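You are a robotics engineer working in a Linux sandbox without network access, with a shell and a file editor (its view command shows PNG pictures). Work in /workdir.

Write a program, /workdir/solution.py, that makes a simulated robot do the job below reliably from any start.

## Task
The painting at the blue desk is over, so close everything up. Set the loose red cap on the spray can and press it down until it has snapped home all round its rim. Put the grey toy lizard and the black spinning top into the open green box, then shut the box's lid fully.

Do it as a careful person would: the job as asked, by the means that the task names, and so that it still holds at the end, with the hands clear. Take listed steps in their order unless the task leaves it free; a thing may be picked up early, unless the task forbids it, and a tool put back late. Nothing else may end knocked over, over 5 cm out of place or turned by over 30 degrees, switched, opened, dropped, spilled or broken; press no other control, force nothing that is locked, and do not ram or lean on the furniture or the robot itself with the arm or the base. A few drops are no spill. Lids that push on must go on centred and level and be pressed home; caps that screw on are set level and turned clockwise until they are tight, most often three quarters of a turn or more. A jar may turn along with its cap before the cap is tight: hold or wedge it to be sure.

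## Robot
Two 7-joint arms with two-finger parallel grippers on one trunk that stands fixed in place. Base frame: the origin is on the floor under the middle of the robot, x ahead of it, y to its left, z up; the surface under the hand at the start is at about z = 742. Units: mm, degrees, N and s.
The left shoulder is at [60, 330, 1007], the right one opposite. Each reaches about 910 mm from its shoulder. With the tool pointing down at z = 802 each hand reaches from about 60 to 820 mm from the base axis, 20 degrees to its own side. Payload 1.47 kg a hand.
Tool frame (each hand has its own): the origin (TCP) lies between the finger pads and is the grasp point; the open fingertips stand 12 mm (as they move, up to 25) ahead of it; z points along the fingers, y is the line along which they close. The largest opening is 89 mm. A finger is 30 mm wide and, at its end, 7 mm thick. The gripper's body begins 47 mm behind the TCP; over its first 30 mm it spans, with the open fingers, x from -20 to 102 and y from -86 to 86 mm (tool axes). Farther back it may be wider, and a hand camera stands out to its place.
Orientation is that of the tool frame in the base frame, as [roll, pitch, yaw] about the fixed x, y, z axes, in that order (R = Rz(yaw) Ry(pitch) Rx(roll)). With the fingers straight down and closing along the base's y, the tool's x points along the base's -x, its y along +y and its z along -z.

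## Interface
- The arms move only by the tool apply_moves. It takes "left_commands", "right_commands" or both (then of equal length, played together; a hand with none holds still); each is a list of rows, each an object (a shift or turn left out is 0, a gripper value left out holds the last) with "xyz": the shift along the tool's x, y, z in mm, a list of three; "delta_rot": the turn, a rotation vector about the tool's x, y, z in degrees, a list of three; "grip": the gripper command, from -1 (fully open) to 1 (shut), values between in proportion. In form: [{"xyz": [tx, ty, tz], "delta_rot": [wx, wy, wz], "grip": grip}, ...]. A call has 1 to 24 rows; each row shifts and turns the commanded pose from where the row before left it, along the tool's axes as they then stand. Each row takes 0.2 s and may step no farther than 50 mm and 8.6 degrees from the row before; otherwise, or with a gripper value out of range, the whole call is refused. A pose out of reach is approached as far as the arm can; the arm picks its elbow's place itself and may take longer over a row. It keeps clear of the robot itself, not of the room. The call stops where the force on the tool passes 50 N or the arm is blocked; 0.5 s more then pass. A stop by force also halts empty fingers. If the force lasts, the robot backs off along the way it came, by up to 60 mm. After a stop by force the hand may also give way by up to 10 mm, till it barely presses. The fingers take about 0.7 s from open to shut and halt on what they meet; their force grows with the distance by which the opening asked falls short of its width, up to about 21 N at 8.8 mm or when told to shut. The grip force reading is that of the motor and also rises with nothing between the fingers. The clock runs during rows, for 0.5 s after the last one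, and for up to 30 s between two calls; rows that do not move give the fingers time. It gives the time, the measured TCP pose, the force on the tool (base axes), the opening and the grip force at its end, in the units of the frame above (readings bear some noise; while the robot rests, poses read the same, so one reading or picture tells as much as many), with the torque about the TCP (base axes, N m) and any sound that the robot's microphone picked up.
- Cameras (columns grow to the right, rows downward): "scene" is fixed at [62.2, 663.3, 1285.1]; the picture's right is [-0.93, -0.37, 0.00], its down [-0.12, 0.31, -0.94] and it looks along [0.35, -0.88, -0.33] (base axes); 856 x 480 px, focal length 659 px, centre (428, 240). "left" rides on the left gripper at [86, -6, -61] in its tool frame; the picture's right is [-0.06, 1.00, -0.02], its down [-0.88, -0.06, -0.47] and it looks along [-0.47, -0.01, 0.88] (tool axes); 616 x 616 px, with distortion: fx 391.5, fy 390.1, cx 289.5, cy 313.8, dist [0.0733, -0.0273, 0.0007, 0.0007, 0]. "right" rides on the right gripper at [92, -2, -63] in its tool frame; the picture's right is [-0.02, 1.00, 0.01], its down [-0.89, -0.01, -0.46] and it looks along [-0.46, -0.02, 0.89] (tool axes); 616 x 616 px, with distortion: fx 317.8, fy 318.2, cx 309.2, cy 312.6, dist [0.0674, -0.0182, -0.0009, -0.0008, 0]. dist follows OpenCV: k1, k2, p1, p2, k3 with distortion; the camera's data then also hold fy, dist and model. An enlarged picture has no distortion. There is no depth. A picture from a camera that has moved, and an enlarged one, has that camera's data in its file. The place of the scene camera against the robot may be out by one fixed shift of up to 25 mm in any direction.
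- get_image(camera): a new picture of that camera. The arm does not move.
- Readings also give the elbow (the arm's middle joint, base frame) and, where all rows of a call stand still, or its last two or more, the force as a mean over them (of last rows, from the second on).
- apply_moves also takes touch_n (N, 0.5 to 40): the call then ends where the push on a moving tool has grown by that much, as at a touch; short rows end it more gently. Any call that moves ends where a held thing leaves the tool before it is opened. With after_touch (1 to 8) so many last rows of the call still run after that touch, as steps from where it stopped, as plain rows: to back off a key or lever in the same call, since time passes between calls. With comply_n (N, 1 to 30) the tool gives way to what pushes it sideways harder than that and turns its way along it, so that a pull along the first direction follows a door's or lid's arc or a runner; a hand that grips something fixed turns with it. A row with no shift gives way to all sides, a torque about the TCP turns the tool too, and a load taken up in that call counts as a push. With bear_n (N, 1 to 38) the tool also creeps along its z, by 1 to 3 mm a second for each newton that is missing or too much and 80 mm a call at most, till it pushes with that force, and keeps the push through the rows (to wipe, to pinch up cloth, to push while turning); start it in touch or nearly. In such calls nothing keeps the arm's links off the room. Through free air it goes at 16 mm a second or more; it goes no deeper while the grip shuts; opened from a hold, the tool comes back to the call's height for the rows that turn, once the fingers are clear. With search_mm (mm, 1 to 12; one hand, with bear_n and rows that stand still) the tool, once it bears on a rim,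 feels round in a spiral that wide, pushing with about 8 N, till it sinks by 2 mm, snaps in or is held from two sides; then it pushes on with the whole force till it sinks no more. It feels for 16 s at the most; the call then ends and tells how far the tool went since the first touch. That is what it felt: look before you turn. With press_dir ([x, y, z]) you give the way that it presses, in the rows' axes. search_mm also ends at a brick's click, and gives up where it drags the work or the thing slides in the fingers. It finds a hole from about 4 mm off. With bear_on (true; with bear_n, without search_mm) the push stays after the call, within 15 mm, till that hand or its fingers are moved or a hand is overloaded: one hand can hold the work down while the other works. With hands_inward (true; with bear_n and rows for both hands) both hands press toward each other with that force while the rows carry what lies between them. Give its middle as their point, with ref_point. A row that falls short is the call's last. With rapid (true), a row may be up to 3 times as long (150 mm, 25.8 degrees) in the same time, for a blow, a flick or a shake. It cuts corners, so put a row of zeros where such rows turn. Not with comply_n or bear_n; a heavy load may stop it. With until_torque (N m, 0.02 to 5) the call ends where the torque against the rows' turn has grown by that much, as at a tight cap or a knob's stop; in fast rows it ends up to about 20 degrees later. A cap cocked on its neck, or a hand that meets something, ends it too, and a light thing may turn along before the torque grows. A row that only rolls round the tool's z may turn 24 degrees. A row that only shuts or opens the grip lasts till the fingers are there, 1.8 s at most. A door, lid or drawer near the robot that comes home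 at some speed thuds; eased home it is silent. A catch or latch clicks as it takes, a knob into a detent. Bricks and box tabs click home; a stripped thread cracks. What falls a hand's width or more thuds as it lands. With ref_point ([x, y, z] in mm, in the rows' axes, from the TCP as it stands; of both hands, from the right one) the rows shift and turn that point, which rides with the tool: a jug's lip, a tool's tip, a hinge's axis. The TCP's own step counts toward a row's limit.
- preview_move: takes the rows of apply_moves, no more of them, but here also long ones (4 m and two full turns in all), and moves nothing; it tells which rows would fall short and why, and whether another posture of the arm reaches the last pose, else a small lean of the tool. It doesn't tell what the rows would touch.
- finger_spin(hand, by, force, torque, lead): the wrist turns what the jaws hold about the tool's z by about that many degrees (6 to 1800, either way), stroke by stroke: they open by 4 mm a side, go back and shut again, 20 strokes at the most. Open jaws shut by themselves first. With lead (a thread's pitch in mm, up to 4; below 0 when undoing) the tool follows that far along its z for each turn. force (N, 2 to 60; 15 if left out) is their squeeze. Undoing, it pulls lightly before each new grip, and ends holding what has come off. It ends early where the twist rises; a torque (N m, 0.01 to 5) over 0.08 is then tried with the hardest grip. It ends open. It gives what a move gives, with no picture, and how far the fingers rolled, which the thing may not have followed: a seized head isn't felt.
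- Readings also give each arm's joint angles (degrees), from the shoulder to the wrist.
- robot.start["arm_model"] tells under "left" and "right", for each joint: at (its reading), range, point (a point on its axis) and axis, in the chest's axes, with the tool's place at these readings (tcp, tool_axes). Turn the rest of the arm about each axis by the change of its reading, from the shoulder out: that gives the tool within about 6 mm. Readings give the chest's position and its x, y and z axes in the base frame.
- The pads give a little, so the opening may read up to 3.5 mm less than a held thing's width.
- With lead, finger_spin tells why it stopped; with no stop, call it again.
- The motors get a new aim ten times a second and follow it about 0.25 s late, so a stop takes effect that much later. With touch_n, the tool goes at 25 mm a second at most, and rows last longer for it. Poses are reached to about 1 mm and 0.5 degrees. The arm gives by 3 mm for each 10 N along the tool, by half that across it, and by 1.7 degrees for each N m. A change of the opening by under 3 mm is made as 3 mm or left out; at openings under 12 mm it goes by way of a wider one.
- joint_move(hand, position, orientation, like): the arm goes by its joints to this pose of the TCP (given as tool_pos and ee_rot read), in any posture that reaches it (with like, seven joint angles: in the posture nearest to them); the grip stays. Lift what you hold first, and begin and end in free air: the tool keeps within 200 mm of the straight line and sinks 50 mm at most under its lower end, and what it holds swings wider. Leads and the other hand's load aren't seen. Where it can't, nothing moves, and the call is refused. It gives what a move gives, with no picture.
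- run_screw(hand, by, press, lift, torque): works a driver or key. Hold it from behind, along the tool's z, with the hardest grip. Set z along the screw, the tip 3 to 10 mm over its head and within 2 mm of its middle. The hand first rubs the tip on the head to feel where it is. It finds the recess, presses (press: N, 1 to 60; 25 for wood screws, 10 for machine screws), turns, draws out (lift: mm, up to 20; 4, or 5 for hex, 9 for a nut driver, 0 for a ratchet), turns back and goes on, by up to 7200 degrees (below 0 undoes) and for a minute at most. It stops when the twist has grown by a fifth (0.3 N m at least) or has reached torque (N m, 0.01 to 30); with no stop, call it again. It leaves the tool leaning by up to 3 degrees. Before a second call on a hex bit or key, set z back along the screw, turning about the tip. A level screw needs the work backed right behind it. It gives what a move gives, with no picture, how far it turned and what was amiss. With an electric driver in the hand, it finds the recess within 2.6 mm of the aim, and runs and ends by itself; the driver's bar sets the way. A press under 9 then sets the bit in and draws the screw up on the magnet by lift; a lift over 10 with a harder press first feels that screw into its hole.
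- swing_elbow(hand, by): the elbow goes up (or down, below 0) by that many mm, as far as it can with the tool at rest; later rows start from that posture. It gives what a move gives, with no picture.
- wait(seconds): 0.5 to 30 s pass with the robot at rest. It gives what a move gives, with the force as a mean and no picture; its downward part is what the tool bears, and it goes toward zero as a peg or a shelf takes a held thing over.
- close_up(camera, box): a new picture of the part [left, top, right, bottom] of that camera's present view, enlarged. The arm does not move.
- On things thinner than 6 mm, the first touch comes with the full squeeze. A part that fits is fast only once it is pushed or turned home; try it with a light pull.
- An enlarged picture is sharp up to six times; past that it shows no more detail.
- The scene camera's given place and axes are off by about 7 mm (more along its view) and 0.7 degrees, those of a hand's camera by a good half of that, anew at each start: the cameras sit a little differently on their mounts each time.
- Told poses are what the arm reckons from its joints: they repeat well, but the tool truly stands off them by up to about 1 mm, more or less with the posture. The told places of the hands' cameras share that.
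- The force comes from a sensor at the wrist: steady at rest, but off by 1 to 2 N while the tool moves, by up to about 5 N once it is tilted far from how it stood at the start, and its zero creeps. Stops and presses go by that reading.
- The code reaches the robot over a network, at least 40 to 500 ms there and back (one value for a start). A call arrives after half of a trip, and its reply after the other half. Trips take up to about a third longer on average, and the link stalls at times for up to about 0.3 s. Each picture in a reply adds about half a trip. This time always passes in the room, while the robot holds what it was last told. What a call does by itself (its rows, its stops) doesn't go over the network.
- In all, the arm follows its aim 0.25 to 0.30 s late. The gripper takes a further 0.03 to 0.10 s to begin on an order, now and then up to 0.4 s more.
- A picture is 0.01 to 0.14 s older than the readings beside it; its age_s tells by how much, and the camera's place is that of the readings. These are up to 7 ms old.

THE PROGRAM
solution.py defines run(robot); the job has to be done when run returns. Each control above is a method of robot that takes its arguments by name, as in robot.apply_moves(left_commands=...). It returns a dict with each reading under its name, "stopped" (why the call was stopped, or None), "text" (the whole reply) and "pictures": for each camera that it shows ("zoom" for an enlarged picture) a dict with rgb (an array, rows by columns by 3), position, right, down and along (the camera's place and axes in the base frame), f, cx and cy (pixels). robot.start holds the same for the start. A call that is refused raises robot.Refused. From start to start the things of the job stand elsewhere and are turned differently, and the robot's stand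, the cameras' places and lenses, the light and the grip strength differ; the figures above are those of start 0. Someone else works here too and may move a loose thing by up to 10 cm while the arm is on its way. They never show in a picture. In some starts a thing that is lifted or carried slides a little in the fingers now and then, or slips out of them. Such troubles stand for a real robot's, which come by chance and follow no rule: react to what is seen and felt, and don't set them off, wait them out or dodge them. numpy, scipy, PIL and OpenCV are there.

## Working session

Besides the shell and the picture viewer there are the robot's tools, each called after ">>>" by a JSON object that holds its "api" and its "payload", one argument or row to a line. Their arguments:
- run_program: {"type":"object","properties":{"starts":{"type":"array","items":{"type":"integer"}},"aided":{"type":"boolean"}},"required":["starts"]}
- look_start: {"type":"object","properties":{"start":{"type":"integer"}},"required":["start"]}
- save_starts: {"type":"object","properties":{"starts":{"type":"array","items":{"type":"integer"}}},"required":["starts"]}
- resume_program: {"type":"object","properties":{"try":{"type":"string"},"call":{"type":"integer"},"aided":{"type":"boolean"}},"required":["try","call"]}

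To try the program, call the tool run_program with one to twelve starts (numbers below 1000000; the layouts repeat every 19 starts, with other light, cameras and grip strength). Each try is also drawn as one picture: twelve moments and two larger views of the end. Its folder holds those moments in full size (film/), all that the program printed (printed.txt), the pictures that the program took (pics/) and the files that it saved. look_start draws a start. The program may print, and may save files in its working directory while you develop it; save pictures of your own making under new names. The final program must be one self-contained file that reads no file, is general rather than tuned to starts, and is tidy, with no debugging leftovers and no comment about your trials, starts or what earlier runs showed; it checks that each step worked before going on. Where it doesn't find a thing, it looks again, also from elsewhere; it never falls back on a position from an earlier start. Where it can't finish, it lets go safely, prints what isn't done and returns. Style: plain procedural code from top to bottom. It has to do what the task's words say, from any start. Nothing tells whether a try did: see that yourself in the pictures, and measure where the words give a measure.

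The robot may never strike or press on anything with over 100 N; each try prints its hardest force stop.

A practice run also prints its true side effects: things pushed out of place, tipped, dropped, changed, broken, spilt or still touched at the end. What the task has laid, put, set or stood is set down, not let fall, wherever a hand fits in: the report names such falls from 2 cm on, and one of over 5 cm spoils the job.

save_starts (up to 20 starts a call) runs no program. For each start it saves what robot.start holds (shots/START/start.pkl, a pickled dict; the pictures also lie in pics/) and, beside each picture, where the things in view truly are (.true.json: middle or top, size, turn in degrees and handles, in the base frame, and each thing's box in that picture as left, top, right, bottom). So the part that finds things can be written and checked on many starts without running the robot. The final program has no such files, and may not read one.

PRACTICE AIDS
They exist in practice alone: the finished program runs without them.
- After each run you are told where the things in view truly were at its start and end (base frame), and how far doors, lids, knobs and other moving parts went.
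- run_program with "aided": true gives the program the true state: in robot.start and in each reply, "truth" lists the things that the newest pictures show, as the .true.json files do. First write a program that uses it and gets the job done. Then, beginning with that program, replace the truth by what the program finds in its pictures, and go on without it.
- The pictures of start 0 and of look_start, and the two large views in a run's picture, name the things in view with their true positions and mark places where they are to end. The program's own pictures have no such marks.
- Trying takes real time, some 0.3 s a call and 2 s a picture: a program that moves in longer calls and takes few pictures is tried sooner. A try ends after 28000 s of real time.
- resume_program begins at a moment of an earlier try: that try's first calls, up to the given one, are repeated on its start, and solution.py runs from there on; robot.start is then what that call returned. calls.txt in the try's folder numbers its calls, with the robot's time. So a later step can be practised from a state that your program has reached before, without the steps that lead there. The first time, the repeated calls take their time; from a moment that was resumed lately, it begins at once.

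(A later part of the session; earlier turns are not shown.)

```bash
cd /workdir && wc -l src/*.py && cat src/e_task.py
```

```text
   34 src/a_head.py
  199 src/b_motion.py
  119 src/c_camera.py
   73 src/c_shapes.py
  244 src/c_things.py
    7 src/c_truth.py
  176 src/d_hands.py
  165 src/d_task0.py
  389 src/e_task.py
   98 src/z_dbg.py
   13 src/z_preset.py
   24 src/z_test.py
 1541 total


# ---------------------------------------------------------------- the cap

def slant_of(cap, grasp):
    """Where the cap's open end points: at 0 toward the wrist, at 90 toward the camera."""
    x, _, z = axes_of(cap)[:, 2] @ axes_of(grasp)
    return np.degrees(np.arctan2(x, -z))


def cap_grasps(cap):
    """Across its diameter or, upside down, by its wall. A toppled cap's top has to stay free."""
    diameter, axis = cap[6], -axes_of(cap)[:, 2]
    depth, yaws = 5, range(-20, 240, 8)
    if abs(axis[2]) < 0.97:
        depth, yaws = 9, np.clip((bearing(axis) + np.array([38, 218])) % 360 - 38, -25, 308)
    spans = [(0, diameter, 0)]
    if axis[2] < -0.97:
        spans += [(side * (diameter / 2 - 3), 7, 20) for side in (-1, 1)]
    grasps = []
    for (aside, width, dislike), yaw, pitch in product(spans, yaws, range(-30, 31, 10)):
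        place = placed(upright(cap[:3], yaw), [-pitch / 6, aside, tip_reach(width) - depth])
        pose = pose_at(place, yaw, pitch)
        if lean_of(cap) < TOPPLED or -75 < slant_of(cap, pose) < 105:
            grasps.append((pose, width, dislike + abs(yaw - 10) / 15 + (pitch - 7) ** 2 / 60))
    return grasps


def pick_up_cap(job, views, cap):
    """Take the cap and begin to lift it, drawing it out from under what may overhang it."""
    space, bare = space_round(job, cap), [blue_desk(view) for view in views]
    beside_or_beyond = (space[..., 0] > cap[0] - 60) & (space[..., 2] < job.desk + 150)
    danger = 1.4 * nearness(hidden(views, bare, space) & beside_or_beyond, 20)
    grasp, width = clearest(job, cap_grasps(cap), space, danger)
    if job.cap_lifted:
        cap = pick_up(job, 'left', 'cap', cap, views, grasp, width, [2, 2, 2, 3, 3, 0, 1])
    else:
        cap = pick_up(job, 'left', 'cap', cap, views, grasp, width, [2, 2, 2, 0, 0, 0, 2],
                      job.mount['left'])
        job.cap_lifted, job.desk = True, cap[2] - cap[6] * CAP_TOP[2]
        job.can, _ = fit_outline(views, can_outline, at_height(job.can, job.desk),
                                 [3, 3, 1, 0, 0, 0, 1])
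    grasp = present(job, 'left')
    away = -2 * AROUND[hidden(views, bare, cap[:3] + 0.8 * cap[6] * AROUND + 105 * UP)].sum(0)
    lifts = [(shifted(grasp, share * away + 60 * UP), width, -15 * share) for share in (0, 0.5, 1)]
    carry(job, 'left', clearest(job, lifts, space)[0])
    return moved(cap, grasp, present(job, 'left'))


def cap_in_hand(view, cap, grasp):
    """Where a view shows the held cap, which may have slid since it was taken."""
    cap, shares = seek_outline([view], cap_outline, [moved(cap, grasp, view.pose)],
                               lattice([-10] * 3, [10] * 3, 1), [2, 2, 2, 3, 3, 0, 0])
    if shares[0] < 0.35:
        raise Trouble('the cap is not seen in the fingers')
    return cap


def set_cap_on_can(job, hand, cap):
    """Carry the cap level over the can, look at both again, and push it down."""
    grasp = present(job, hand)
    seats = [(moved(grasp, cap, upright(placed(job.can, CAN_SEAT) - 10 * UP, cap[5] + turn)),
              cap[6], abs(turn) / 5) for turn in range(-60, 61, 10) if -25 < grasp[5] + turn < 305]
    seat, _ = clearest(job, seats, space_round(job, job.can))
    job.failed.append(seat)  # till it has worked
    over = shifted(seat, job.can[6] * (CAN_HEIGHT * UP + CAP_TOP - CAN_SEAT) + 24 * UP)
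    carry(job, hand, at_height(grasp, over[2]), over)
    view = confirm(job, hand, 'can', job.can)
    job.can, _ = fit_outline([view], can_outline, job.can, [3, 3, 0, 0, 0, 0, 0])
    cap = cap_in_hand(view, cap, grasp)
    seated = moved(view.pose, cap, upright(placed(job.can, CAN_SEAT), cap[5]))
    carry(job, hand, at_height(seated, over[2]), exact=True)
    if feel(job, hand, shifted(seated, -10 * UP), force=3, step=2.5) > 18:
        raise Trouble('the cap does not go down over the can')
    job.failed.pop()
    press(job, hand, 28, 'snap')
    let_go(job, hand, 14)


def hand_cap_over(job, cap):
    """Turn a fallen cap upright: give it top first to the right hand, which goes to the can."""
    grasp = present(job, 'left')
    slant, place = slant_of(cap, grasp), [380, 20, job.desk + 350]
    offer = pose_at(place, 90, -90 - slant) if slant < 40 else pose_at(place, 270, 90 - slant)
    carry(job, 'left', at_height(grasp, job.desk + 280), offer)
    cap = cap_in_hand(look(job, 'left'), cap, grasp)

    take = pose_at(placed(cap, 0.6 * CAP_TOP), 0, roll=90)
    survey(job, 'right', [pose_at([330, -300, 1030], 30), pose_at([360, -175, 1055], 10, roll=45),
                          shifted(take, [0, -130, 0])])
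    grip(job, 'right', cap[6] + PLAY['cap'])
    move(job, 'right', shifted(take, [0, -45, 0]), exact=True)
    if feel(job, 'right', take, force=3, step=3) > 6:
        raise Trouble('the right hand does not get round the cap')
    held = grip(job, 'right', cap[6] - 12, gently=True)
    let_go(job, 'left', 20)
    job.holder, job.held, job.trail = 'right', held, job.trail[:3]
    move(job, 'left', shifted(offer, [0, 70, 0]), pose_at([330, 380, 1100], 60))
    carry(job, 'right', pose_at(job.can[:3] + 300 * UP, 60))
    tuck_elbow(job, 35)
    return moved(cap, take, present(job, 'right'))


def press_cap_home(job):
    """Press on the cap with shut fingers: in its middle, then round its rim."""
    cap = shifted(job.can, job.can[6] * CAN_SEAT)
    touch = pose_at(placed(cap, CAP_TOP) + tip_reach(0) * UP, 20)
    here = present(job, 'left')
    move(job, 'left', at_height(here, max(here[2], touch[2] + 20)), shifted(touch, 65 * UP))
    confirm(job, 'left', 'cap', cap)
    grip(job, 'left', 0)
    for offset in [np.zeros(3)] + [0.22 * cap[6] * heading(angle) for angle in (20, 110, 200, 290)]:
        above = shifted(touch, offset + 14 * UP)
        move(job, 'left', above)
        if not 3 < feel(job, 'left', shifted(above, -24 * UP), force=3, step=2) < 18:
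            raise Trouble('the cap does not sit on the can')
        press(job, 'left', 36, 'snap')
        move(job, 'left', above)
    move(job, 'left', shifted(touch, 65 * UP))
    grip(job, 'left', FULL_OPENING)
    confirm(job, 'left', 'cap', cap)
    if 'snap' not in job.heard:
        raise Trouble('the cap has not snapped home')


def cap_the_can(job):
    untwist_left_arm(job)
    poses = [pose_at([385, 160, 1075], 0), pose_at([455, 140, 1065], 10, -22)]
    poses += [pose_at([385, 90, 1075], yaw) for yaw in (10, 57, 104, 151)]
    toward_can = 0.7 * min(job.can[1] - 90, 40) if job.cap_lifted else 0
    views = survey(job, 'left', [shifted(pose, [0, toward_can, 0]) for pose in poses])
    cap = found('cap', *search_cap(views, job.desk, job.mount['left'], fallen=job.cap_lifted))
    if job.cap_place is None:
        job.cap_place, job.desk = cap[:3], cap[2] - cap[6] * CAP_TOP[2]
    on_can = job.cap_lifted and np.hypot(*(cap - job.can)[:2]) < 40
    if not on_can:
        job.can = found('can', *search_can(views, job.desk, cap[6]))
    if not on_can or lean_of(cap) > 5:
        job.box, _ = search_box(views, job.desk)
        cap = pick_up_cap(job, views, cap)
        if lean_of(cap) < TOPPLED:
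            set_cap_on_can(job, 'left', cap)
        else:
            try:
                set_cap_on_can(job, 'right', hand_cap_over(job, cap))
            finally:
                if lean_of(present(job, 'right')) > 60 and job.holder != 'right':
                    move(job, 'right', shifted(present(job, 'right'), [0, -80, 0]))
                back_off(job, 'right')
                park_right_hand(job)
    press_cap_home(job)
    move(job, 'left', at_height(present(job, 'left'), 1080), pose_at([330, 300, 1080], 30))


# ---------------------------------------------------------------- the toys and the box

def box_pose(job, ahead, left, height, pitch=0, roll=0, turn=27):
    """A pose counted from the middle of the box's foot, ahead toward its hinge."""
    yaw = job.box[5]
    place = job.box[:3] + ahead * heading(yaw) + left * heading(yaw + 90) + height * UP
    return pose_at(place, yaw, pitch, roll, turn)


def find_box(job, all_round=False):
    """Views from all round also put the turn of the camera's mount right."""
    yaws = (149, 106, 63, 20) if all_round else (50,)
    poses = [pose_at([380, -170, 1055], yaw) for yaw in yaws]
    poses += [pose_at([380, -240, 1055], 15), pose_at([450, -220, 1045], 20, -22)]
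    views = survey(job, 'right', poses)
    job.box = found('box', *search_box(views, job.desk, job.mount['right'] if all_round else None))
    return views


def look_at_box(job):
    move(job, 'right', box_pose(job, -45, 0, 285, 5), box_pose(job, -10, 0, 280, -15))
    grip(job, 'right', FULL_OPENING)
    return confirm(job, 'right', 'box', job.box)


def survey_toys(job):
    move(job, 'right', box_pose(job, -30, -100, 285))
    tuck_elbow(job)
    far, right = job.box[0] + 265, min(job.box[1] - 150, -340)
    return survey(job, 'right', [
        pose_at([340, -335, 1000], 45, -20), pose_at([400, right - 5, 995], 15, -15),
        pose_at([far - 160, right, 995], 5, 8), pose_at([far - 30, -350, 995], 20, -15),
        pose_at([far, -335, 1010], 85, -22), pose_at([far, -360, 980], 125, -18)])


def roomiest(job, name, toy, views, shares, grasps):
    """The grasp of a toy that keeps clear of the low things round it and the tall ones beyond."""
    bare = [even_desk(view) | silhouette(view, name, toy) & (share > 0.85 * shares.max())
            for view, share in zip(views, shares)]
    space = space_round(job, toy)
    standing = hidden(views, bare, space).cumprod(2)
    heights = 5 * ndimage.maximum_filter(standing.sum(2), 7) * standing[..., 0]
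    low = space[..., 2] - job.desk < np.minimum(heights[..., None], 55) - 1
    tall = standing * (space[..., 0] > toy[0])
    return clearest(job, grasps, space, 5 * nearness(low, 11), 2 * nearness(tall, 0))


def bring_forward(job, yaw):
    """Carry a toy low, to just over the bare desk: from here on, that is where it is put back."""
    grasp = present(job, 'right')
    bare = np.r_[job.box[:2] + BARE_DESK, grasp[2]]
    height = job.desk + (100 if grasp[0] > job.box[0] + 90 else 180)
    carry(job, 'right', at_height(grasp, height),
          pose_at([max(grasp[0] - 75, bare[0]), bare[1], height], 75, 10),
          pose_at(bare + 35 * UP, yaw, 10))
    job.trail[:-1] = [moved(grasp, upright(grasp[:3], grasp[5]), upright(bare, yaw))]
    tuck_elbow(job, 55)


def is_on_bare_desk(job, toy):
    return np.linalg.norm(toy[:2] - job.box[:2] - BARE_DESK) < 50


def lizard_grasps(job, lizard):
    """By its flanks, just over its legs; on its back, by the legs' ends; or else end to end.
    Where there is room, the fingers lean so that their corners reach down past the legs."""
    on_belly = lean_of(lizard) < 90
    across, height = (22, 4.5) if on_belly else (40, 0)
    spans = [(along, across, height, 0, 0, abs(along)) for along in (0, -12, 12, -24, 24)]
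    if not is_on_bare_desk(job, lizard):
        spans += [(aside, 69, 0, 90, 0, 30 + abs(aside)) for aside in (0, -6, 6, -12, 12)]
    elif on_belly:
        spans += [(-6.5, across, 5, 0, 20, -60)]
    grasps = []
    for shift, width, height, turn, pitch, dislike in spans:
        tips = np.r_[lizard[:2], job.desk + height] + shift * heading(lizard[5] + turn)
        least_yaw = 25 if pitch else -25
        for yaw in np.arange((lizard[5] + turn - least_yaw) % 180 + least_yaw, 215, 180):
            pose = pose_at(tips, yaw, pitch)
            pose = in_reach('right', shifted(pose, -tip_reach(width) * axes_of(pose)[:, 2]))
            uneven = width * abs(axes_of(pose)[2, 1])  # one fingertip stands higher
            grasps.append((pose, width, dislike + abs(yaw - 90) / 20 + 8 * uneven ** 2))
    return grasps


def pick_up_lizard(job, views):
    """Among other things it allows only a slight grip, so it is first laid on the bare desk."""
    for _ in range(3):
        lizard, shares = search_lizard(views, *TOY_AREA, job.desk + 4)
        grasps = lizard_grasps(job, found('lizard', lizard, shares, 0.62))
        grasp, width = roomiest(job, 'lizard', lizard, views, shares, grasps)
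        pick_up(job, 'right', 'lizard', lizard, views, grasp, width, [3, 3, 4, 8, 8, 3, 0.01])
        if is_on_bare_desk(job, lizard):
            return lizard
        bring_forward(job, 30 if job.held > 60 else 120)
        back_off(job, 'right')
        views = find_box(job) + survey_toys(job)
    raise Trouble('the lizard does not stay where it is laid')


def top_grasps(top):
    """Across its disc, or by its foot if that is uppermost."""
    axis = -axes_of(top)[:, 2]
    width, middle = (22, placed(top, -37 * UP)) if axis[2] < -0.85 else (50, top[:3])
    place = middle + (tip_reach(width) - 11) * UP
    yaws = range(-15, 200, 15) if abs(axis[2]) > 0.85 else [(bearing(axis) - 5) % 180 + 5]
    return [(pose_at(place, yaw, 10), width, abs(yaw - 70) / 10) for yaw in yaws]


def pick_up_top(job, views):
    top, shares = search_top(views, *TOY_AREA, job.desk, fallen=job.attempt > 0)
    grasps = top_grasps(found('top', top, shares, 0.53))
    grasp, width = roomiest(job, 'top', top, views, shares, grasps)
    top = pick_up(job, 'right', 'top', top, views, grasp, width, [3, 3, 3, 2, 2, 0, 0.01])
    return np.r_[placed(top, -12 * UP), top[3:]]


def put_in_box(job, toy, side):
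    """Carry a toy low to the box, slip it in under the open lid, and set it down on that side."""
    grasp = present(job, 'right')
    behind, hang = (grasp - toy[:6])[:3] @ heading(grasp[5]), grasp[2] - job.desk
    if grasp[0] > job.box[0] + 90:
        bring_forward(job, 40)
    else:
        carry(job, 'right', at_height(grasp, job.desk + 180))
    over_rim = max(hang, 37) + 118
    way_in = [(-36, -150, over_rim, 8), (-34, 7 * side, over_rim, 15),
              (-11, 7 * side, 120, 22), (-1, 15 * side, max(hang - 5, 41), 13.5)]
    beside, before, entry, inside = (
        box_pose(job, ahead + 0.4 * behind, left, height, pitch + 0.2 * behind, 8.5 * side)
        for ahead, left, height, pitch in way_in)
    for pose, swivel in ((present(job, 'right') + beside) / 2, 42), (beside, 62), (before, 72):
        carry(job, 'right', pose)
        tuck_elbow(job, swivel)
    confirm(job, 'right', 'box', job.box)
    try:
        feel(job, 'right', entry, inside)
        if present(job, 'right')[2] - hang > job.desk + 32:
            raise Trouble('the way into the box is blocked')
        let_go(job, 'right', 7)
    finally:
        move(job, 'right', entry, before, step=15)


def stow(job, pick_up_toy, side):
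    views = find_box(job)
    covered = floor_covered(look_at_box(job), job.box)
    if job.attempt == 0 or covered < job.covered + 2:
        put_in_box(job, pick_up_toy(job, views + survey_toys(job)), side)
        covered = floor_covered(look_at_box(job), job.box)
        if covered < job.covered + 2:
            raise Trouble('the toy is not seen in the box')
    job.covered = covered


def shut_lid(job):
    """Draw the lid down with shut fingers, round its hinge, and press its front till it clicks."""
    find_box(job)
    scale = job.box[6]
    arc = [box_pose(job, 50 * scale + 17 - radius * np.cos(np.radians(angle)), 0,
                    122 * scale + 24 + radius * np.sin(np.radians(angle)))
           for angle, radius in zip(range(100, -1, -10), [92] * 9 + [100] * 2)]
    move(job, 'right', at_height(arc[0], job.desk + 295))
    grip(job, 'right', 0)
    if feel(job, 'right', arc[0]) > 15:
        raise Trouble('the fingers do not get behind the lid')
    above = box_pose(job, -40 * scale, 0, 140 * scale)
    move(job, 'right', *arc[1:], above, step=10)
    if not 5 < feel(job, 'right', shifted(above, -40 * UP), force=3, step=2) < 30:
        raise Trouble('the lid does not lie on the box')
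    press(job, 'right', 36, 'click')
    move(job, 'right', above)
    view = look_at_box(job)
    opening = placed(job.box, lattice([-30, -50, 100], [20, 50, 100], 5))
    if 'click' not in job.heard or seen_in(view, coloured(view, GREEN), opening).mean() > 0.5:
        raise Trouble('the lid has not clicked shut')


# ---------------------------------------------------------------- the job

def get_ready(job):
    unwind(job, 'right')
    unwind(job, 'left')
    park_right_hand(job)


def park_right_hand(job):
    for pose in (pose_at([310, -260, 1060], 20), pose_at([330, -400, 955], 40)):
        tuck_elbow(job, 50)
        move(job, 'right', pose)
    tuck_elbow(job, 45)


def change_hands(job):
    move(job, 'right', pose_at([330, -280, 1045], 80))
    tuck_elbow(job, 65)
    find_box(job, all_round=True)


def went_well(job, step, *arguments):
    try:
        step(job, *arguments)
    except (Trouble, job.robot.Refused) as trouble:
        print(f'{step.__name__}: {trouble}')
        return False
    return True


def persist(job, hand, step, *arguments):
    """Attempt a step till it has worked, backing off after each trouble."""
    for attempt in range(ATTEMPTS):
        job.attempt = attempt
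        if went_well(job, step, *arguments):
            return True
        if not (went_well(job, back_off, hand) or went_well(job, back_off, hand)):
            break
    return False


def run(robot):
    job = SimpleNamespace(robot=robot, read=dict(robot.start), heard='', attempt=0,
                          mount={'left': np.zeros(6), 'right': np.zeros(6)},
                          desk=ROUGH_DESK, can=None, box=None, covered=0.0, cap_place=None,
                          cap_lifted=False, holder=None, held=0.0, trail=[], failed=[])
    steps = [('parking the right hand', 'right', get_ready),
             ('capping the spray can', 'left', cap_the_can),
             ('finding the box', 'right', change_hands),
             ('putting the grey lizard into the box', 'right', stow, pick_up_lizard, 1),
             ('putting the spinning top into the box', 'right', stow, pick_up_top, -1),
             ('shutting the box', 'right', shut_lid)]
    for number, (_, *step) in enumerate(steps):
        if not persist(job, *step):
            print('Not done:', '; '.join(name for name, *_ in steps[number:]))
            return
    print('Done: the can is capped, both toys are in the box, and its lid is shut.')
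```

```bash
cd /workdir && ls runs | tail -12; ls runs/049_start79; cat runs/049_start79/printed.txt | head -80
```

```text
045_start73
045_start74
045_start75
045_start79
046_start73
046_start75
047_start73
048_start75
049_start61
049_start70
049_start75
049_start79
calls.txt
film
film.png
log.txt
meta.pkl
out.txt
pics
printed.txt
solution.py
```

```bash
cd /workdir && cat src/a_head.py src/b_motion.py src/d_hands.py
```

```text
"""Cap the spray can, put the grey lizard and the spinning top into the green box, and shut it.

The left hand does the cap, the right hand the toys and the box's lid. Things are found by
fitting simple models to pictures of the hand cameras. Units: mm, degrees, N; base frame.
"""
from itertools import product
from types import SimpleNamespace

import cv2
import numpy as np
from scipy import ndimage
from scipy.spatial import cKDTree
from scipy.spatial.transform import Rotation

UP = np.array([0.0, 0.0, 1.0])
FINGERS_DOWN = np.diag([-1.0, 1.0, -1.0])
FULL_OPENING = 88.7
SHOULDER = {'left': np.array([60.0, 330.0, 1007.0]), 'right': np.array([60.0, -330.0, 1007.0])}
ARM_SPAN = 175, 642  # how near to its shoulder a wrist gets, and how far from it
WRIST_BACK, WRIST_ASIDE = 247, 76  # from the TCP
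RED, GREEN = 0, 1
MIDDLE_YAW = 145.0  # a hand's yaw with its wrist in the middle of its one turn of travel
ROUGH_DESK = 742.0  # only seeds the first search, which measures the desk's height
CAN_AREA = (200, -200), (620, 400)  # the part of the desk that the left hand reaches
TOY_AREA = (190, -720), (880, 40)  # the part that the right hand reaches
BARE_DESK = 20, -190  # from the box: the clear part of the desk to its right
PLAY = {'cap': 12, 'lizard': 10, 'top': 12}  # by how much the fingers open wider than the thing
TOPPLED = 60  # a cap that leans more than this is turned upright with both hands
ATTEMPTS = 10


class Trouble(Exception):
    """A step cannot go on as planned."""


# ---------------------------------------------------------------- moving the hands
# A pose is [x, y, z, lean_x, lean_y, yaw]: fingers down, turned by yaw, then leant over by a
# level rotation vector. At yaw 0 the hand's camera is on the robot's side and looks ahead.

def heading(yaw):
    return np.array([np.cos(np.radians(yaw)), np.sin(np.radians(yaw)), 0.0])


def bearing(way):
    return np.degrees(np.arctan2(way[1], way[0]))


def unit(vectors):
    return vectors / (np.linalg.norm(vectors, axis=-1, keepdims=True) + 1e-12)


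def pose_at(place, yaw, pitch=0.0, roll=0.0, turn=0.0):
    """The fingers lean ahead by pitch and to the left by roll, and are turned on by turn."""
    lean = roll * heading(yaw) + pitch * heading(yaw - 90)
    return np.r_[place, lean[:2], yaw + turn]


def shifted(pose, shift):
    return np.r_[pose[:3] + shift, pose[3:]]


def at_height(pose, z):
    return np.r_[pose[:2], z, pose[3:]]


def axes_of(pose):
    lean = Rotation.from_rotvec([pose[3], pose[4], 0], degrees=True)
    return (lean * Rotation.from_euler('z', pose[5], degrees=True)).as_matrix() @ FINGERS_DOWN


def pose_of(place, axes, near_yaw):
    hinge = np.cross(-UP, axes[:, 2])
    sine = np.linalg.norm(hinge) + 1e-12
    lean = hinge / sine * np.arctan2(sine, -axes[2, 2])
    yaw = bearing(-Rotation.from_rotvec(-lean).apply(axes[:, 0]))
    return np.r_[place, np.degrees(lean[:2]), (yaw - near_yaw + 180) % 360 + near_yaw - 180]


def lean_of(pose):
    return np.hypot(pose[3], pose[4])


def moved(rider, start, end):
    """Where a pose or a thing ends up that rides along with a move from start to end."""
    turn = axes_of(end) @ axes_of(start).T
    place = end[:3] + turn @ (rider[:3] - start[:3])
    return np.r_[pose_of(place, turn @ axes_of(rider), rider[5]), rider[6:]]


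def present(job, hand):
    """The hand's measured pose."""
    axes = Rotation.from_euler('xyz', job.read[hand + '_ee_rot'], degrees=True).as_matrix()
    wound = job.read[hand + '_joint angles'][6] * (1 if hand == 'left' else -1)
    return pose_of(job.read[hand + '_tool_pos'], axes, MIDDLE_YAW + wound)


def note(job, reply):
    """Keep a reply's readings and sounds; give why the call stopped, if it did."""
    job.read.update(reply)
    job.heard += str(reply.get('heard') or '')
    if job.holder and job.read[job.holder + '_grip_width'] < max(job.held - 8, 2):
        job.holder = None
        raise Trouble('what was held has slipped from the fingers')
    return reply['stopped']


def play(job, hand, rows, **options):
    for first in range(0, len(rows), 24):
        stopped = note(job, job.robot.apply_moves(**{hand + '_commands': rows[first:first + 24]},
                                                  **options))
        if stopped:
            return stopped
    return None


def rows_along(poses, step):
    rows = []
    for start, end in zip(poses, poses[1:]):
        way = end - start
        count = int(max(np.linalg.norm(way[:3]) / step, np.linalg.norm(way[3:]) / 8)) + 1
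        line = np.linspace(start, end, count + 1)
        for here, there in zip(line, line[1:]):
            back = axes_of(here).T
            turn = Rotation.from_matrix(back @ axes_of(there)).as_rotvec(degrees=True)
            rows.append({'xyz': (back @ (there - here)[:3]).tolist(), 'delta_rot': turn.tolist()})
    return rows


def is_at(job, hand, pose, within):
    miss = present(job, hand) - pose
    return np.linalg.norm(miss[:3]) < within and np.linalg.norm(miss[3:]) < within / 2


def arm_to(hand, pose):
    """The line from the shoulder to the wrist."""
    along = axes_of(pose)[:, 2]
    line = pose[:3] - WRIST_BACK * along - SHOULDER[hand]
    return line - WRIST_ASIDE * unit(line - line @ along * along)


def in_reach(hand, pose):
    """The pose, with the fingers leaning over if the wrist cannot get that near or that far."""
    line = arm_to(hand, pose)
    span = np.linalg.norm(line)
    lean = np.degrees((span - np.clip(span, *ARM_SPAN)) / WRIST_BACK)
    return pose + np.r_[0, 0, 0, lean * heading(bearing(line) - 90)]


def move(job, hand, *poses, step=35, exact=False):
    """Go through free air by way of these poses."""
    poses = [in_reach(hand, pose) for pose in poses]
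    stopped = play(job, hand, rows_along([present(job, hand), *poses], step))
    for _ in range(2):
        if not stopped and not is_at(job, hand, poses[-1], 0.8 if exact else 5):
            if "robot's body" in job.read['text']:
                note(job, job.robot.swing_elbow(hand=hand, by=60))
            stopped = play(job, hand, rows_along([present(job, hand), poses[-1]], step))
    if stopped or not is_at(job, hand, poses[-1], 8):
        raise Trouble(stopped or f'the {hand} hand cannot reach {np.round(poses[-1][:3])}')


def feel(job, hand, *poses, force=4, step=4):
    """Go slowly till something is touched; give the distance left to the last pose."""
    poses = [in_reach(hand, pose) for pose in poses]
    play(job, hand, rows_along([present(job, hand), *poses], step), touch_n=force)
    return np.linalg.norm((poses[-1] - present(job, hand))[:3])


def press(job, hand, force, sound):
    """From a touch, push straight down till the sound is heard or the force is met; ease off."""
    start, sent = present(job, hand), np.zeros(3)
    back = axes_of(start).T
    rest = job.read[hand + '_wrist_force'][2]
    heard = job.heard.count(sound)
    for _ in range(30):
        was_heard = job.heard.count(sound) > heard
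        shift = np.r_[(start - present(job, hand))[:2], -2.0]
        if play(job, hand, [{'xyz': (back @ shift).tolist()}, {}, {}]):
            return
        sent += shift
        push = job.read[hand + '_wrist_force'][2] - min(rest, 2)
        if was_heard or push > force or start[2] - present(job, hand)[2] > 14:
            break
    slack = (present(job, hand) - start)[:3] - sent
    slack = unit(slack) * min(np.linalg.norm(slack), abs(push))  # the arm gives under 1 mm a newton
    play(job, hand, [{'xyz': (back @ slack / 6).tolist()}] * 6)


def grip(job, hand, opening, gently=False):
    """Drive the fingers to an opening; give the one that they reach."""
    now = job.read[hand + '_grip_width']
    count = int(abs(opening - now) / 3.2) if gently else 1
    widths = np.linspace(now, opening, max(count, 1) + 1)[1:]
    rows = [{'grip': float(np.clip(1 - 2 * width / FULL_OPENING, -1, 1))} for width in widths]
    if play(job, hand, rows):
        play(job, hand, rows[-1:])
    return job.read[hand + '_grip_width']


def tip_reach(opening):
    """How far the fingertips stand ahead of the TCP: the fingers swing on 55 mm links."""
    return np.sqrt(55 ** 2 - (opening / 2 - 8.9) ** 2) - 30


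def tuck_elbow(job, swivel=60):
    """Lean the right elbow inward: away from the sloping ceiling, but still over the trunk."""
    line = arm_to('right', present(job, 'right'))
    inward = np.cross(UP, line) / np.linalg.norm(line[:2])
    upward = np.cross(line, inward) / np.linalg.norm(line)
    elbow = job.read['right_elbow'] - SHOULDER['right']
    radius = np.hypot(elbow @ inward, elbow @ upward)
    rise = (radius * np.cos(np.radians(swivel)) - elbow @ upward) * upward[2]
    if elbow @ inward > 15 and abs(rise) > 20:
        note(job, job.robot.swing_elbow(hand='right', by=float(rise)))


def untwist_left_arm(job):
    """Bring a shoulder or wrist that a steep grasp has turned over back to its usual posture."""
    if np.abs(job.read['left_joint angles'])[[2, 4]].max() > 100:
        place = [370, 130, 1075]
        feel(job, 'left', pose_at(place, 20), force=10, step=8)
        note(job, job.robot.joint_move(hand='left', position=place, orientation=[180, 0, -160],
                                       like=[35, -10, 0, 110, 0, 80, -120]))


def unwind(job, hand):
    """Turn a wrist that is wound to the wrong end of its travel nearly once round."""
    if present(job, hand)[5] > 220:
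        for _ in range(2):
            play(job, hand, [{'delta_rot': [0, 0, 10]}] * 15)
            if hand == 'right':
                tuck_elbow(job)



# ---------------------------------------------------------------- looking and handling

def look(job, hand):
    """A view from a hand's camera, once the arm has settled."""
    note(job, job.robot.wait(seconds=0.7))
    picture = job.robot.get_image(camera=hand)['pictures'][hand]
    return view_of(picture, present(job, hand), job.mount[hand])


def survey(job, hand, poses):
    """Views from these poses, or from beside them in a later attempt, with open fingers."""
    aside = np.sin(-2 * job.attempt) * np.array([35, 0, 0, 0, 0, -12])
    views = []
    for pose in poses:
        travel(job, hand, pose + aside)
        if not views:
            grip(job, hand, FULL_OPENING)
        views.append(look(job, hand))
        if hand == 'right':
            tuck_elbow(job)
    if not job.mount[hand].any():
        job.mount[hand] = find_mount(views)
    return [remount(view, job.mount[hand]) for view in views]


def found(name, thing, shares, least=0.45):
    """Accept what a search gives only if two views agree with it."""
    if np.sort(shares)[-2] < least:
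        raise Trouble(f'the {name} is not found')
    return thing


def confirm(job, hand, name, thing):
    """A new view, which has to agree with where the thing is thought to be."""
    view = look(job, hand)
    _, shares = fit_outline([view], OUTLINES[name], thing, [2, 2, 1, 0, 0, 1, 0], tries=8)
    if shares[0] < 0.3 and not (name == 'lizard' and lizard_is_screened(view, thing)):
        raise Trouble(f'the {name} is not where it should be')
    return view


def aloft(job, pose):
    """The pose lifted clear of the things, but under the ceiling that slopes down on the right."""
    rightmost = pose[1] - WRIST_BACK * max(axes_of(pose)[1, 2], 0)
    clear = np.clip(1245 + 0.72 * rightmost, job.desk + 140, job.desk + 290)
    return at_height(pose, max(pose[2], clear))


def travel(job, hand, pose):
    """Go to a pose, staying aloft all the way."""
    way = np.linspace(present(job, hand), pose, 4)[1:]
    move(job, hand, *(aloft(job, passed) for passed in way))


def hand_points(opening):
    """Points along the outer edges of a hand and its camera, in the tool's frame."""
    tip, half = tip_reach(opening), opening / 2
    side, camera = (np.linspace(corners[:-1], corners[1:], 6).reshape(-1, 3) for corners in (
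        [(16, half + 8, tip), (16, half + 15, tip - 40), (8, 58.5 + 0.65 * half, tip - 78),
         (21, 52, -52), (32, 50, -140), (36, 36, -250),
         (56, 18, -130), (56, 18, -90), (21, 18, -49)],
        [(72, 20, -66), (110, 20, -58), (110, 20, -95), (56, 18, -130)]))
    points = np.r_[side, side * [-1, 1, 1], camera, [(0, half + 8, tip)]]
    return np.r_[points, points * [1, -1, 1]]


def in_can_or_box(job, points):
    x, y, z = np.moveaxis(relative(job.can, points), -1, 0)
    can = (np.hypot(x, y) < np.minimum(0.5, 2.85 - z)) & (z < CAN_HEIGHT)
    x, y, z = np.moveaxis(relative(job.box, points), -1, 0)
    return can | (np.abs(x) < 57) & (np.abs(y) < 80) & (z < np.where(x < 28, 101 + 0.63 * x, 240))


def space_round(job, thing):
    """A block of points, 5 mm apart, that stands on the desk."""
    steps = lattice([-200, -200, 0], [200, 200, 300], 5).reshape(81, 81, -1, 3)
    return steps + np.r_[thing[:2], job.desk]


def nearness(filled, margin):
    """By how much each point of a space is nearer than margin to what is filled, or under that."""
    block = np.flip(np.cumsum(np.flip(filled), 2)) > 0
    block[0, 0, 0] = True  # distances need something to count from
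    room = 5 * (ndimage.distance_transform_edt(~block) - ndimage.distance_transform_edt(block))
    return np.maximum(margin - room, 0)


def clearest(job, grasps, space, *dangers):
    """Of grasps (pose, width, dislike), one that has not failed and that keeps the hand away
    from the can, the box and the other dangers in that space."""
    dangers += (8 * nearness(in_can_or_box(job, space), 12),)

    def cost(grasp):
        pose, width, dislike = grasp
        cells = (pose[:3] + hand_points(width + 12) @ axes_of(pose).T - space[0, 0, 0]).T / 5
        near = sum(np.linalg.norm(ndimage.map_coordinates(danger, cells, order=1))
                   for danger in dangers)
        failed = sum(np.exp(-np.sum(((pose - other) / [8, 8, 8, 12, 12, 25]) ** 2))
                     for other in job.failed)
        return dislike + near + 100 * failed

    return min(grasps, key=cost)[:2]


def push_lead_aside(job, cap):
    """Come down anew on the side where the cap first stood, and push with the back of a finger."""
    here = present(job, 'left')
    aside = np.r_[(job.cap_place - cap[:3])[:2], 0]
    aside = unit(aside) * min(np.linalg.norm(aside), 75)
    way = [120 * UP, 120 * UP + aside, 15 * UP + aside, 15 * UP]
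    if feel(job, 'left', *(shifted(here, shift) for shift in way), step=8) > 6:
        raise Trouble('what lies across the cap does not give way')


def pick_up(job, hand, name, thing, views, grasp, width, spread, mount=None):
    """Come down round a thing, looking again on the way, and take hold of it.
    Give the thing as the close views show it."""
    job.failed.append(grasp)  # till it has worked
    opening = max(width + PLAY[name], 25)
    grip(job, hand, opening)
    travel(job, hand, aloft(job, shifted(grasp, [-35, 0, 0])))
    if hand == 'right':
        tuck_elbow(job)
    feel(job, hand, aloft(job, grasp), step=8)
    for height in (105, 45):
        if feel(job, hand, shifted(grasp, height * UP), step=8) > 6:
            raise Trouble(f'the way down to the {name} is blocked')
        views = views + [confirm(job, hand, name, thing)]
        grasp_on_thing = relative(thing, grasp[:3])
        thing, _ = fit_outline(views, OUTLINES[name], thing, spread, mount, tries=12)
        grasp = np.r_[placed(thing, grasp_on_thing), grasp[3:]]
    under_lead = name == 'cap' and job.attempt > 0 and cap_is_crossed(views[-1], thing)
    if under_lead:
        push_lead_aside(job, thing)
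    move(job, hand, at_height(grasp, present(job, hand)[2] + 1), exact=True)

    beyond = 5 if name == 'lizard' else 0  # it is so flat that the fingers feel for the desk
    if feel(job, hand, shifted(grasp, -beyond * UP), force=3, step=3) > beyond + 4.5:
        raise Trouble(f'the fingers do not get round the {name}')
    view = confirm(job, hand, name, thing)
    if under_lead and cap_is_crossed(view, thing):
        raise Trouble('something lies across the cap')

    job.held = grip(job, hand, width - 12, gently=True)
    if abs(job.held - width) > 4.5:
        grip(job, hand, opening, gently=True)
        raise Trouble(f'the fingers have missed the {name}')
    job.failed.pop()
    job.holder, job.trail = hand, [present(job, hand)]
    return thing


def carry(job, hand, *poses, exact=False):
    """Move calmly with a thing in the hand, and remember the way."""
    job.trail += poses
    move(job, hand, *poses, step=20, exact=exact)


def let_go(job, hand, wider):
    job.holder = None
    grip(job, hand, job.held + wider, gently=True)


def back_off(job, hand):
    """Put back what the hand still holds, by the way it came, and lift the hand clear."""
    if job.holder == hand:
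        places = (job.trail - present(job, hand))[:, :3]
        far, legs = (np.linalg.norm(ways, axis=1) for ways in (places, np.diff(places, axis=0)))
        passed = np.argmin(far[:-1] + far[1:] - legs)
        move(job, hand, *job.trail[passed:0:-1], shifted(job.trail[0], 30 * UP), step=20)
        feel(job, hand, job.trail[0], force=3)
        let_go(job, hand, 8)
        job.failed.append(job.trail[0])
    move(job, hand, aloft(job, present(job, hand)), step=20)
```

```bash
cd /workdir && cat runs/049_start79/out.txt | head -80; cat src/z_dbg.py
```

```text
  found cap [415.9 155.9 765.8   0.    0.    0.   64.7] [100 100 100  97  71  67]
  found can [385.9  51.4 741.7   0.    0.    0.   64.5] [75 85 87 83 91 76]
  grasp [413.1 160.  780.5 -24.9 -16.8 124. ] 64.7
  conf pick_up cap [ 0.7  0.3 -0.2] 100
  conf pick_up cap [ 0.6  0.4 -0.4] 100
  conf pick_up cap [0.2 0.  0.8] 92
  lift [0. 0.] [0. 0.]
  grasp [382.3  55.5 915.4 -25.2 -16.7 123.8] 65.1
cap_the_can: what was held has slipped from the fingers
  found cap [470.2  29.5 763.6 180.    0.    0.   64.5] [  4  60  25 100  66  48]
  found can [385.9  51.2 740.4   0.    0.    0.   64.8] [73 77 83 77 90 91]
  grasp [447.4  48.4 783.3 -26.   15.   60. ] 7
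  conf pick_up cap [ 0.7  0.2 -0.1] 87
  feel pick_up 52.2
cap_the_can: the way down to the cap is blocked
  found cap [470.7  29.8 762.6 180.    0.    0.   64.4] [56 55 42 84 55 43]
  found can [386.   51.4 742.    0.    0.    0.   64.5] [76 84 76 79 83 70]
  grasp [474.4   0.7 782.4  -0.7  10.    4. ] 7
  conf pick_up cap [0.1 0.1 1.8] 95
  feel pick_up 37.7
cap_the_can: the way down to the cap is blocked
  found cap [470.6  29.7 762.8 180.    0.    0.   64.5] [43 57 36 96 58 49]
  found can [385.8  51.4 741.6   0.    0.    0.   64.5] [69 85 79 79 83 88]
  grasp [470.6  29.7 777.6  -0.    0.  204. ] 64.5
  feel pick_up 8.5
cap_the_can: the way down to the cap is blocked
  found cap [470.3  29.2 763.9 180.    0.    0.   64.2] [ 3 60 26 97 64 46]
  found can [385.9  51.1 740.6   0.    0.    0.   64.8] [79 76 78 80 85 88]
  grasp [484.3  54.8 783.7  -5.3  -8.5 148. ] 7
  feel pick_up 30.8
cap_the_can: the way down to the cap is blocked
  found cap [470.9  29.7 761.5 180.    0.    0.   64.6] [48 55 40 94 59 44]
  found can [385.9  51.4 741.5   0.    0.    0.   64.6] [70 86 79 83 83 71]
  grasp [472.4  30.5 776.3  -4.7   8.8  28. ] 64.6
  conf pick_up cap [0.3 0.5 1.6] 95
  feel pick_up 49.2
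cap_the_can: the way down to the cap is blocked
  found cap [470.8  29.7 762.  180.    0.    0.   64.7] [48 54 36 85 60 45]
  found can [386.   51.4 741.5   0.    0.    0.   64.6] [72 90 78 79 85 83]
  grasp [449.8  50.4 781.7 -15.8  12.3  52. ] 7
  conf pick_up cap [0.4 0.2 0.8] 92
  feel pick_up 30.0
cap_the_can: the way down to the cap is blocked
  found cap [470.2  29.3 763.8 180.    0.    0.   64.4] [  3  60  25 100  64  44]
  found can [385.8  51.1 740.8   0.    0.    0.   64.7] [74 83 81 76 84 88]
  grasp [467.8  58.5 783.6  -1.4   9.9 188. ] 7
  feel pick_up 30.0
cap_the_can: the way down to the cap is blocked
  found cap [470.5  29.5 763.  180.    0.    0.   64.6] [39 59 39 98 61 50]
  found can [385.9  51.4 741.6   0.    0.    0.   64.5] [74 87 79 80 82 89]
  grasp [470.5  29.5 777.8   0.    0.   20. ] 64.6
  conf pick_up cap [0.1 0.6 1.5] 93
  feel pick_up 19.6
cap_the_can: the way down to the cap is blocked
  found cap [470.9  29.7 762.2 180.    0.    0.   64.5] [59 61 40 92 63 50]
  found can [386.   51.4 741.9   0.    0.    0.   64.5] [77 85 75 81 81 82]
  grasp [500.   26.6 782.    0.    0.   84. ] 7
  feel pick_up 57.0
cap_the_can: the way down to the cap is blocked
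Not done: capping the spray can; finding the box; putting the grey lizard into the box; putting the spinning top into the box; shutting the box


import pickle as _pk, traceback as _tb, sys as _sys
np.set_printoptions(precision=1, suppress=True, linewidth=200)
T = {}; META = []; NCALL = [0]; LOG = []
def brief(n):
    t = T.get(n)
    return t and ' '.join(str(int(x)) for x in t['centre']) + ''.join(f' {k[0]}{t[k]:g}' for k in ('tilt', 'yaw', 'now') if k in t)
def _take(r):
    L = r.get('truth') or []
    for t in L:
        n = t['name']
        if n == 'toy lizard':
            both = [u for u in L if u['name'] == n]
            if len(both) == 2 and 'black' not in T: n = 'grey' if t['centre'][0] == max(u['centre'][0] for u in both) else 'black'
            elif 'black' in T: n = 'black' if np.linalg.norm(np.subtract(t['centre'], T['black']['centre'])) < 10 else 'grey'
            else: continue
        T[n] = t
class _Spy:
    def __init__(s, robot):
        s.r = robot; s.start = {k: v for k, v in robot.start.items() if k != 'truth'}; s.Refused = robot.Refused; _take(robot.start); s.last = {}
    def call(s, name, kw):
        f = _sys._getframe(); chain = {}
        while f: chain[f.f_code.co_name] = f.f_locals; f = f.f_back
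        if name == 'apply_moves' and 'carry' in chain:
            thing = 'cap' if 'cap_the_can' in chain else chain['stow']['pick_up_toy'].__name__[8:]
            key = chain['carry']['hand'] + '_commands'; rows = kw[key]; w = chain['carry']['job'].held
            if DROP.get(thing) and (thing != 'cap' or 'set_cap_on_can' in chain and key[0] == 'l'):
                k = DROP[thing][0]; DROP[thing][0] -= len(rows)
                if k < len(rows):
                    DROP[thing].pop(0); rows[k]['grip'] = 1 - 2 * (w + 7) / 88.7
                    s.r.apply_moves(**{key: rows[:k + 3]}); NCALL[0] += 1
                    r = s.r.apply_moves(**{key: [{}, {}, {}, {'grip': 1 - 2 * (w - 12) / 88.7}]}); r['stopped'] = 'forced: the held thing left the tool'; print('  forced')
                    return r
        return getattr(s.r, name)(**kw)
    def __getattr__(s, name):
        def f(**kw):
            r = s.call(name, kw); NCALL[0] += 1; _take(r); r.pop('truth', None)
            h = kw.get('hand') or kw.get('camera') or ('left' if 'left_commands' in kw else 'right')
            line = f'{NCALL[0]} {name} {h} '
            if h + '_tool_pos' in r and name != 'wait':
                line += f"t{r.get('clock')} {r[h+'_tool_pos']} {r[h+'_ee_rot']} w{r[h+'_grip_width']} F{r[h+'_wrist_force']} q{[int(x) for x in r[h+'_joint angles']]} e{[int(x) for x in r[h+'_elbow']]} {(r['stopped'] or '')[:40]}"
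            line += f" {r.get('heard') or ''}"
            if name in ('apply_moves', 'swing_elbow'): line += ' '.join(l[:260] for l in r['text'].split('\n') if not l.startswith(('left_', 'right_', 'chest', 'clock', 'stop', 'heard')))
            for n in ('lid', 'spray can', 'grey', 'black', 'spinning top', 'green parts box', 'green parts box lid', 'nozzle tray', 'black tray', 'relief picture'):
                b = brief(n)
                if b != s.last.get(n): line += f' | {n}: {b}'; s.last[n] = b
            if name != 'wait' or len(line) > 20: LOG.append(line)
            return r
        return f
_run, _look, _found, _fit, _seek, _feel, _press, _clearest, _covered = run, look, found, fit_outline, seek_outline, feel, press, clearest, floor_covered
OUT = []
def print(*a):
    OUT.append(' '.join(str(x) for x in a)); LOG.append('## ' + OUT[-1])
def _who(k): return _sys._getframe(k + 1).f_code.co_name
def look(job, hand):
    v = _look(job, hand); tag = _who(2) + (':' + _sys._getframe(1).f_locals['name'] if _who(1) == 'confirm' else '')
    META.append(dict(hand=hand, tag=tag, pose=v.pose, width=job.read[hand + '_grip_width'], truth=dict(T), call=NCALL[0], mount=job.mount[hand].copy(), desk=job.desk, box=job.box, can=job.can,
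                     thing=_sys._getframe(1).f_locals.get('thing')))
    return v
def found(name, thing, shares, *a):
    print('  found', name, thing, np.int32(shares * 100)); return _found(name, thing, shares, *a)
def fit_outline(views, outline, guess, *a, **k):
    t, q = _fit(views, outline, guess, *a, **k)
    if _who(1) == 'confirm': print('  conf', _who(2), outline.__name__[:-8], (t - guess)[:3], int(q[0] * 100))
    return t, q
def seek_outline(views, outline, guesses, *a, **k):
    t, q = _seek(views, outline, guesses, *a, **k)
    if _who(1) == 'cap_in_hand': print('  held', (t - guesses[0])[:5], int(q[0] * 100))
    return t, q
def feel(job, hand, *a, **k):
    d = _feel(job, hand, *a, **k)
    if d > 2.5: print('  feel', _who(1), round(d, 1))
    return d
def press(job, hand, *a):
    z = present(job, hand)[2]; n = len(job.heard); _press(job, hand, *a); print('  press', round(z - job.desk, 1), round(present(job, hand)[2] - z, 1), job.heard[n:])
def clearest(*a):
    g = _clearest(*a)
    if len(a[1]) == 3 and _who(1) == 'pick_up_cap' and a[1][0][2] == 0: print('  lift', (g[0] - a[1][0][0])[:2], (a[1][2][0] - a[1][0][0])[:2])
    else: print('  grasp', g[0], round(g[1], 1))
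    return g
def floor_covered(*a):
    c = _covered(*a); print('  covered', c); return c
DROP = {}
LONG = False
FORCE = {}; ONLY_CAP = False
_change = change_hands
def change_hands(job):
    if ONLY_CAP: raise StopIteration
    _change(job)
def run(robot):
    rng = np.random.default_rng(int(abs(sum(robot.start['left_joint angles'])) * 1000))
    DROP.update({k: [int(rng.integers(*x)) for x in v] for k, v in FORCE.items()}); LOG.append(str(DROP))
    try: _run(_Spy(robot))
    except StopIteration: print('Done: cap')
    except Exception: print(_tb.format_exc()[-900:])
    finally:
        open('out.txt', 'w').write('\n'.join(OUT) + '\n'); open('log.txt', 'w').write('\n'.join(LOG) + '\n'); _pk.dump(META, open('meta.pkl', 'wb'))
```

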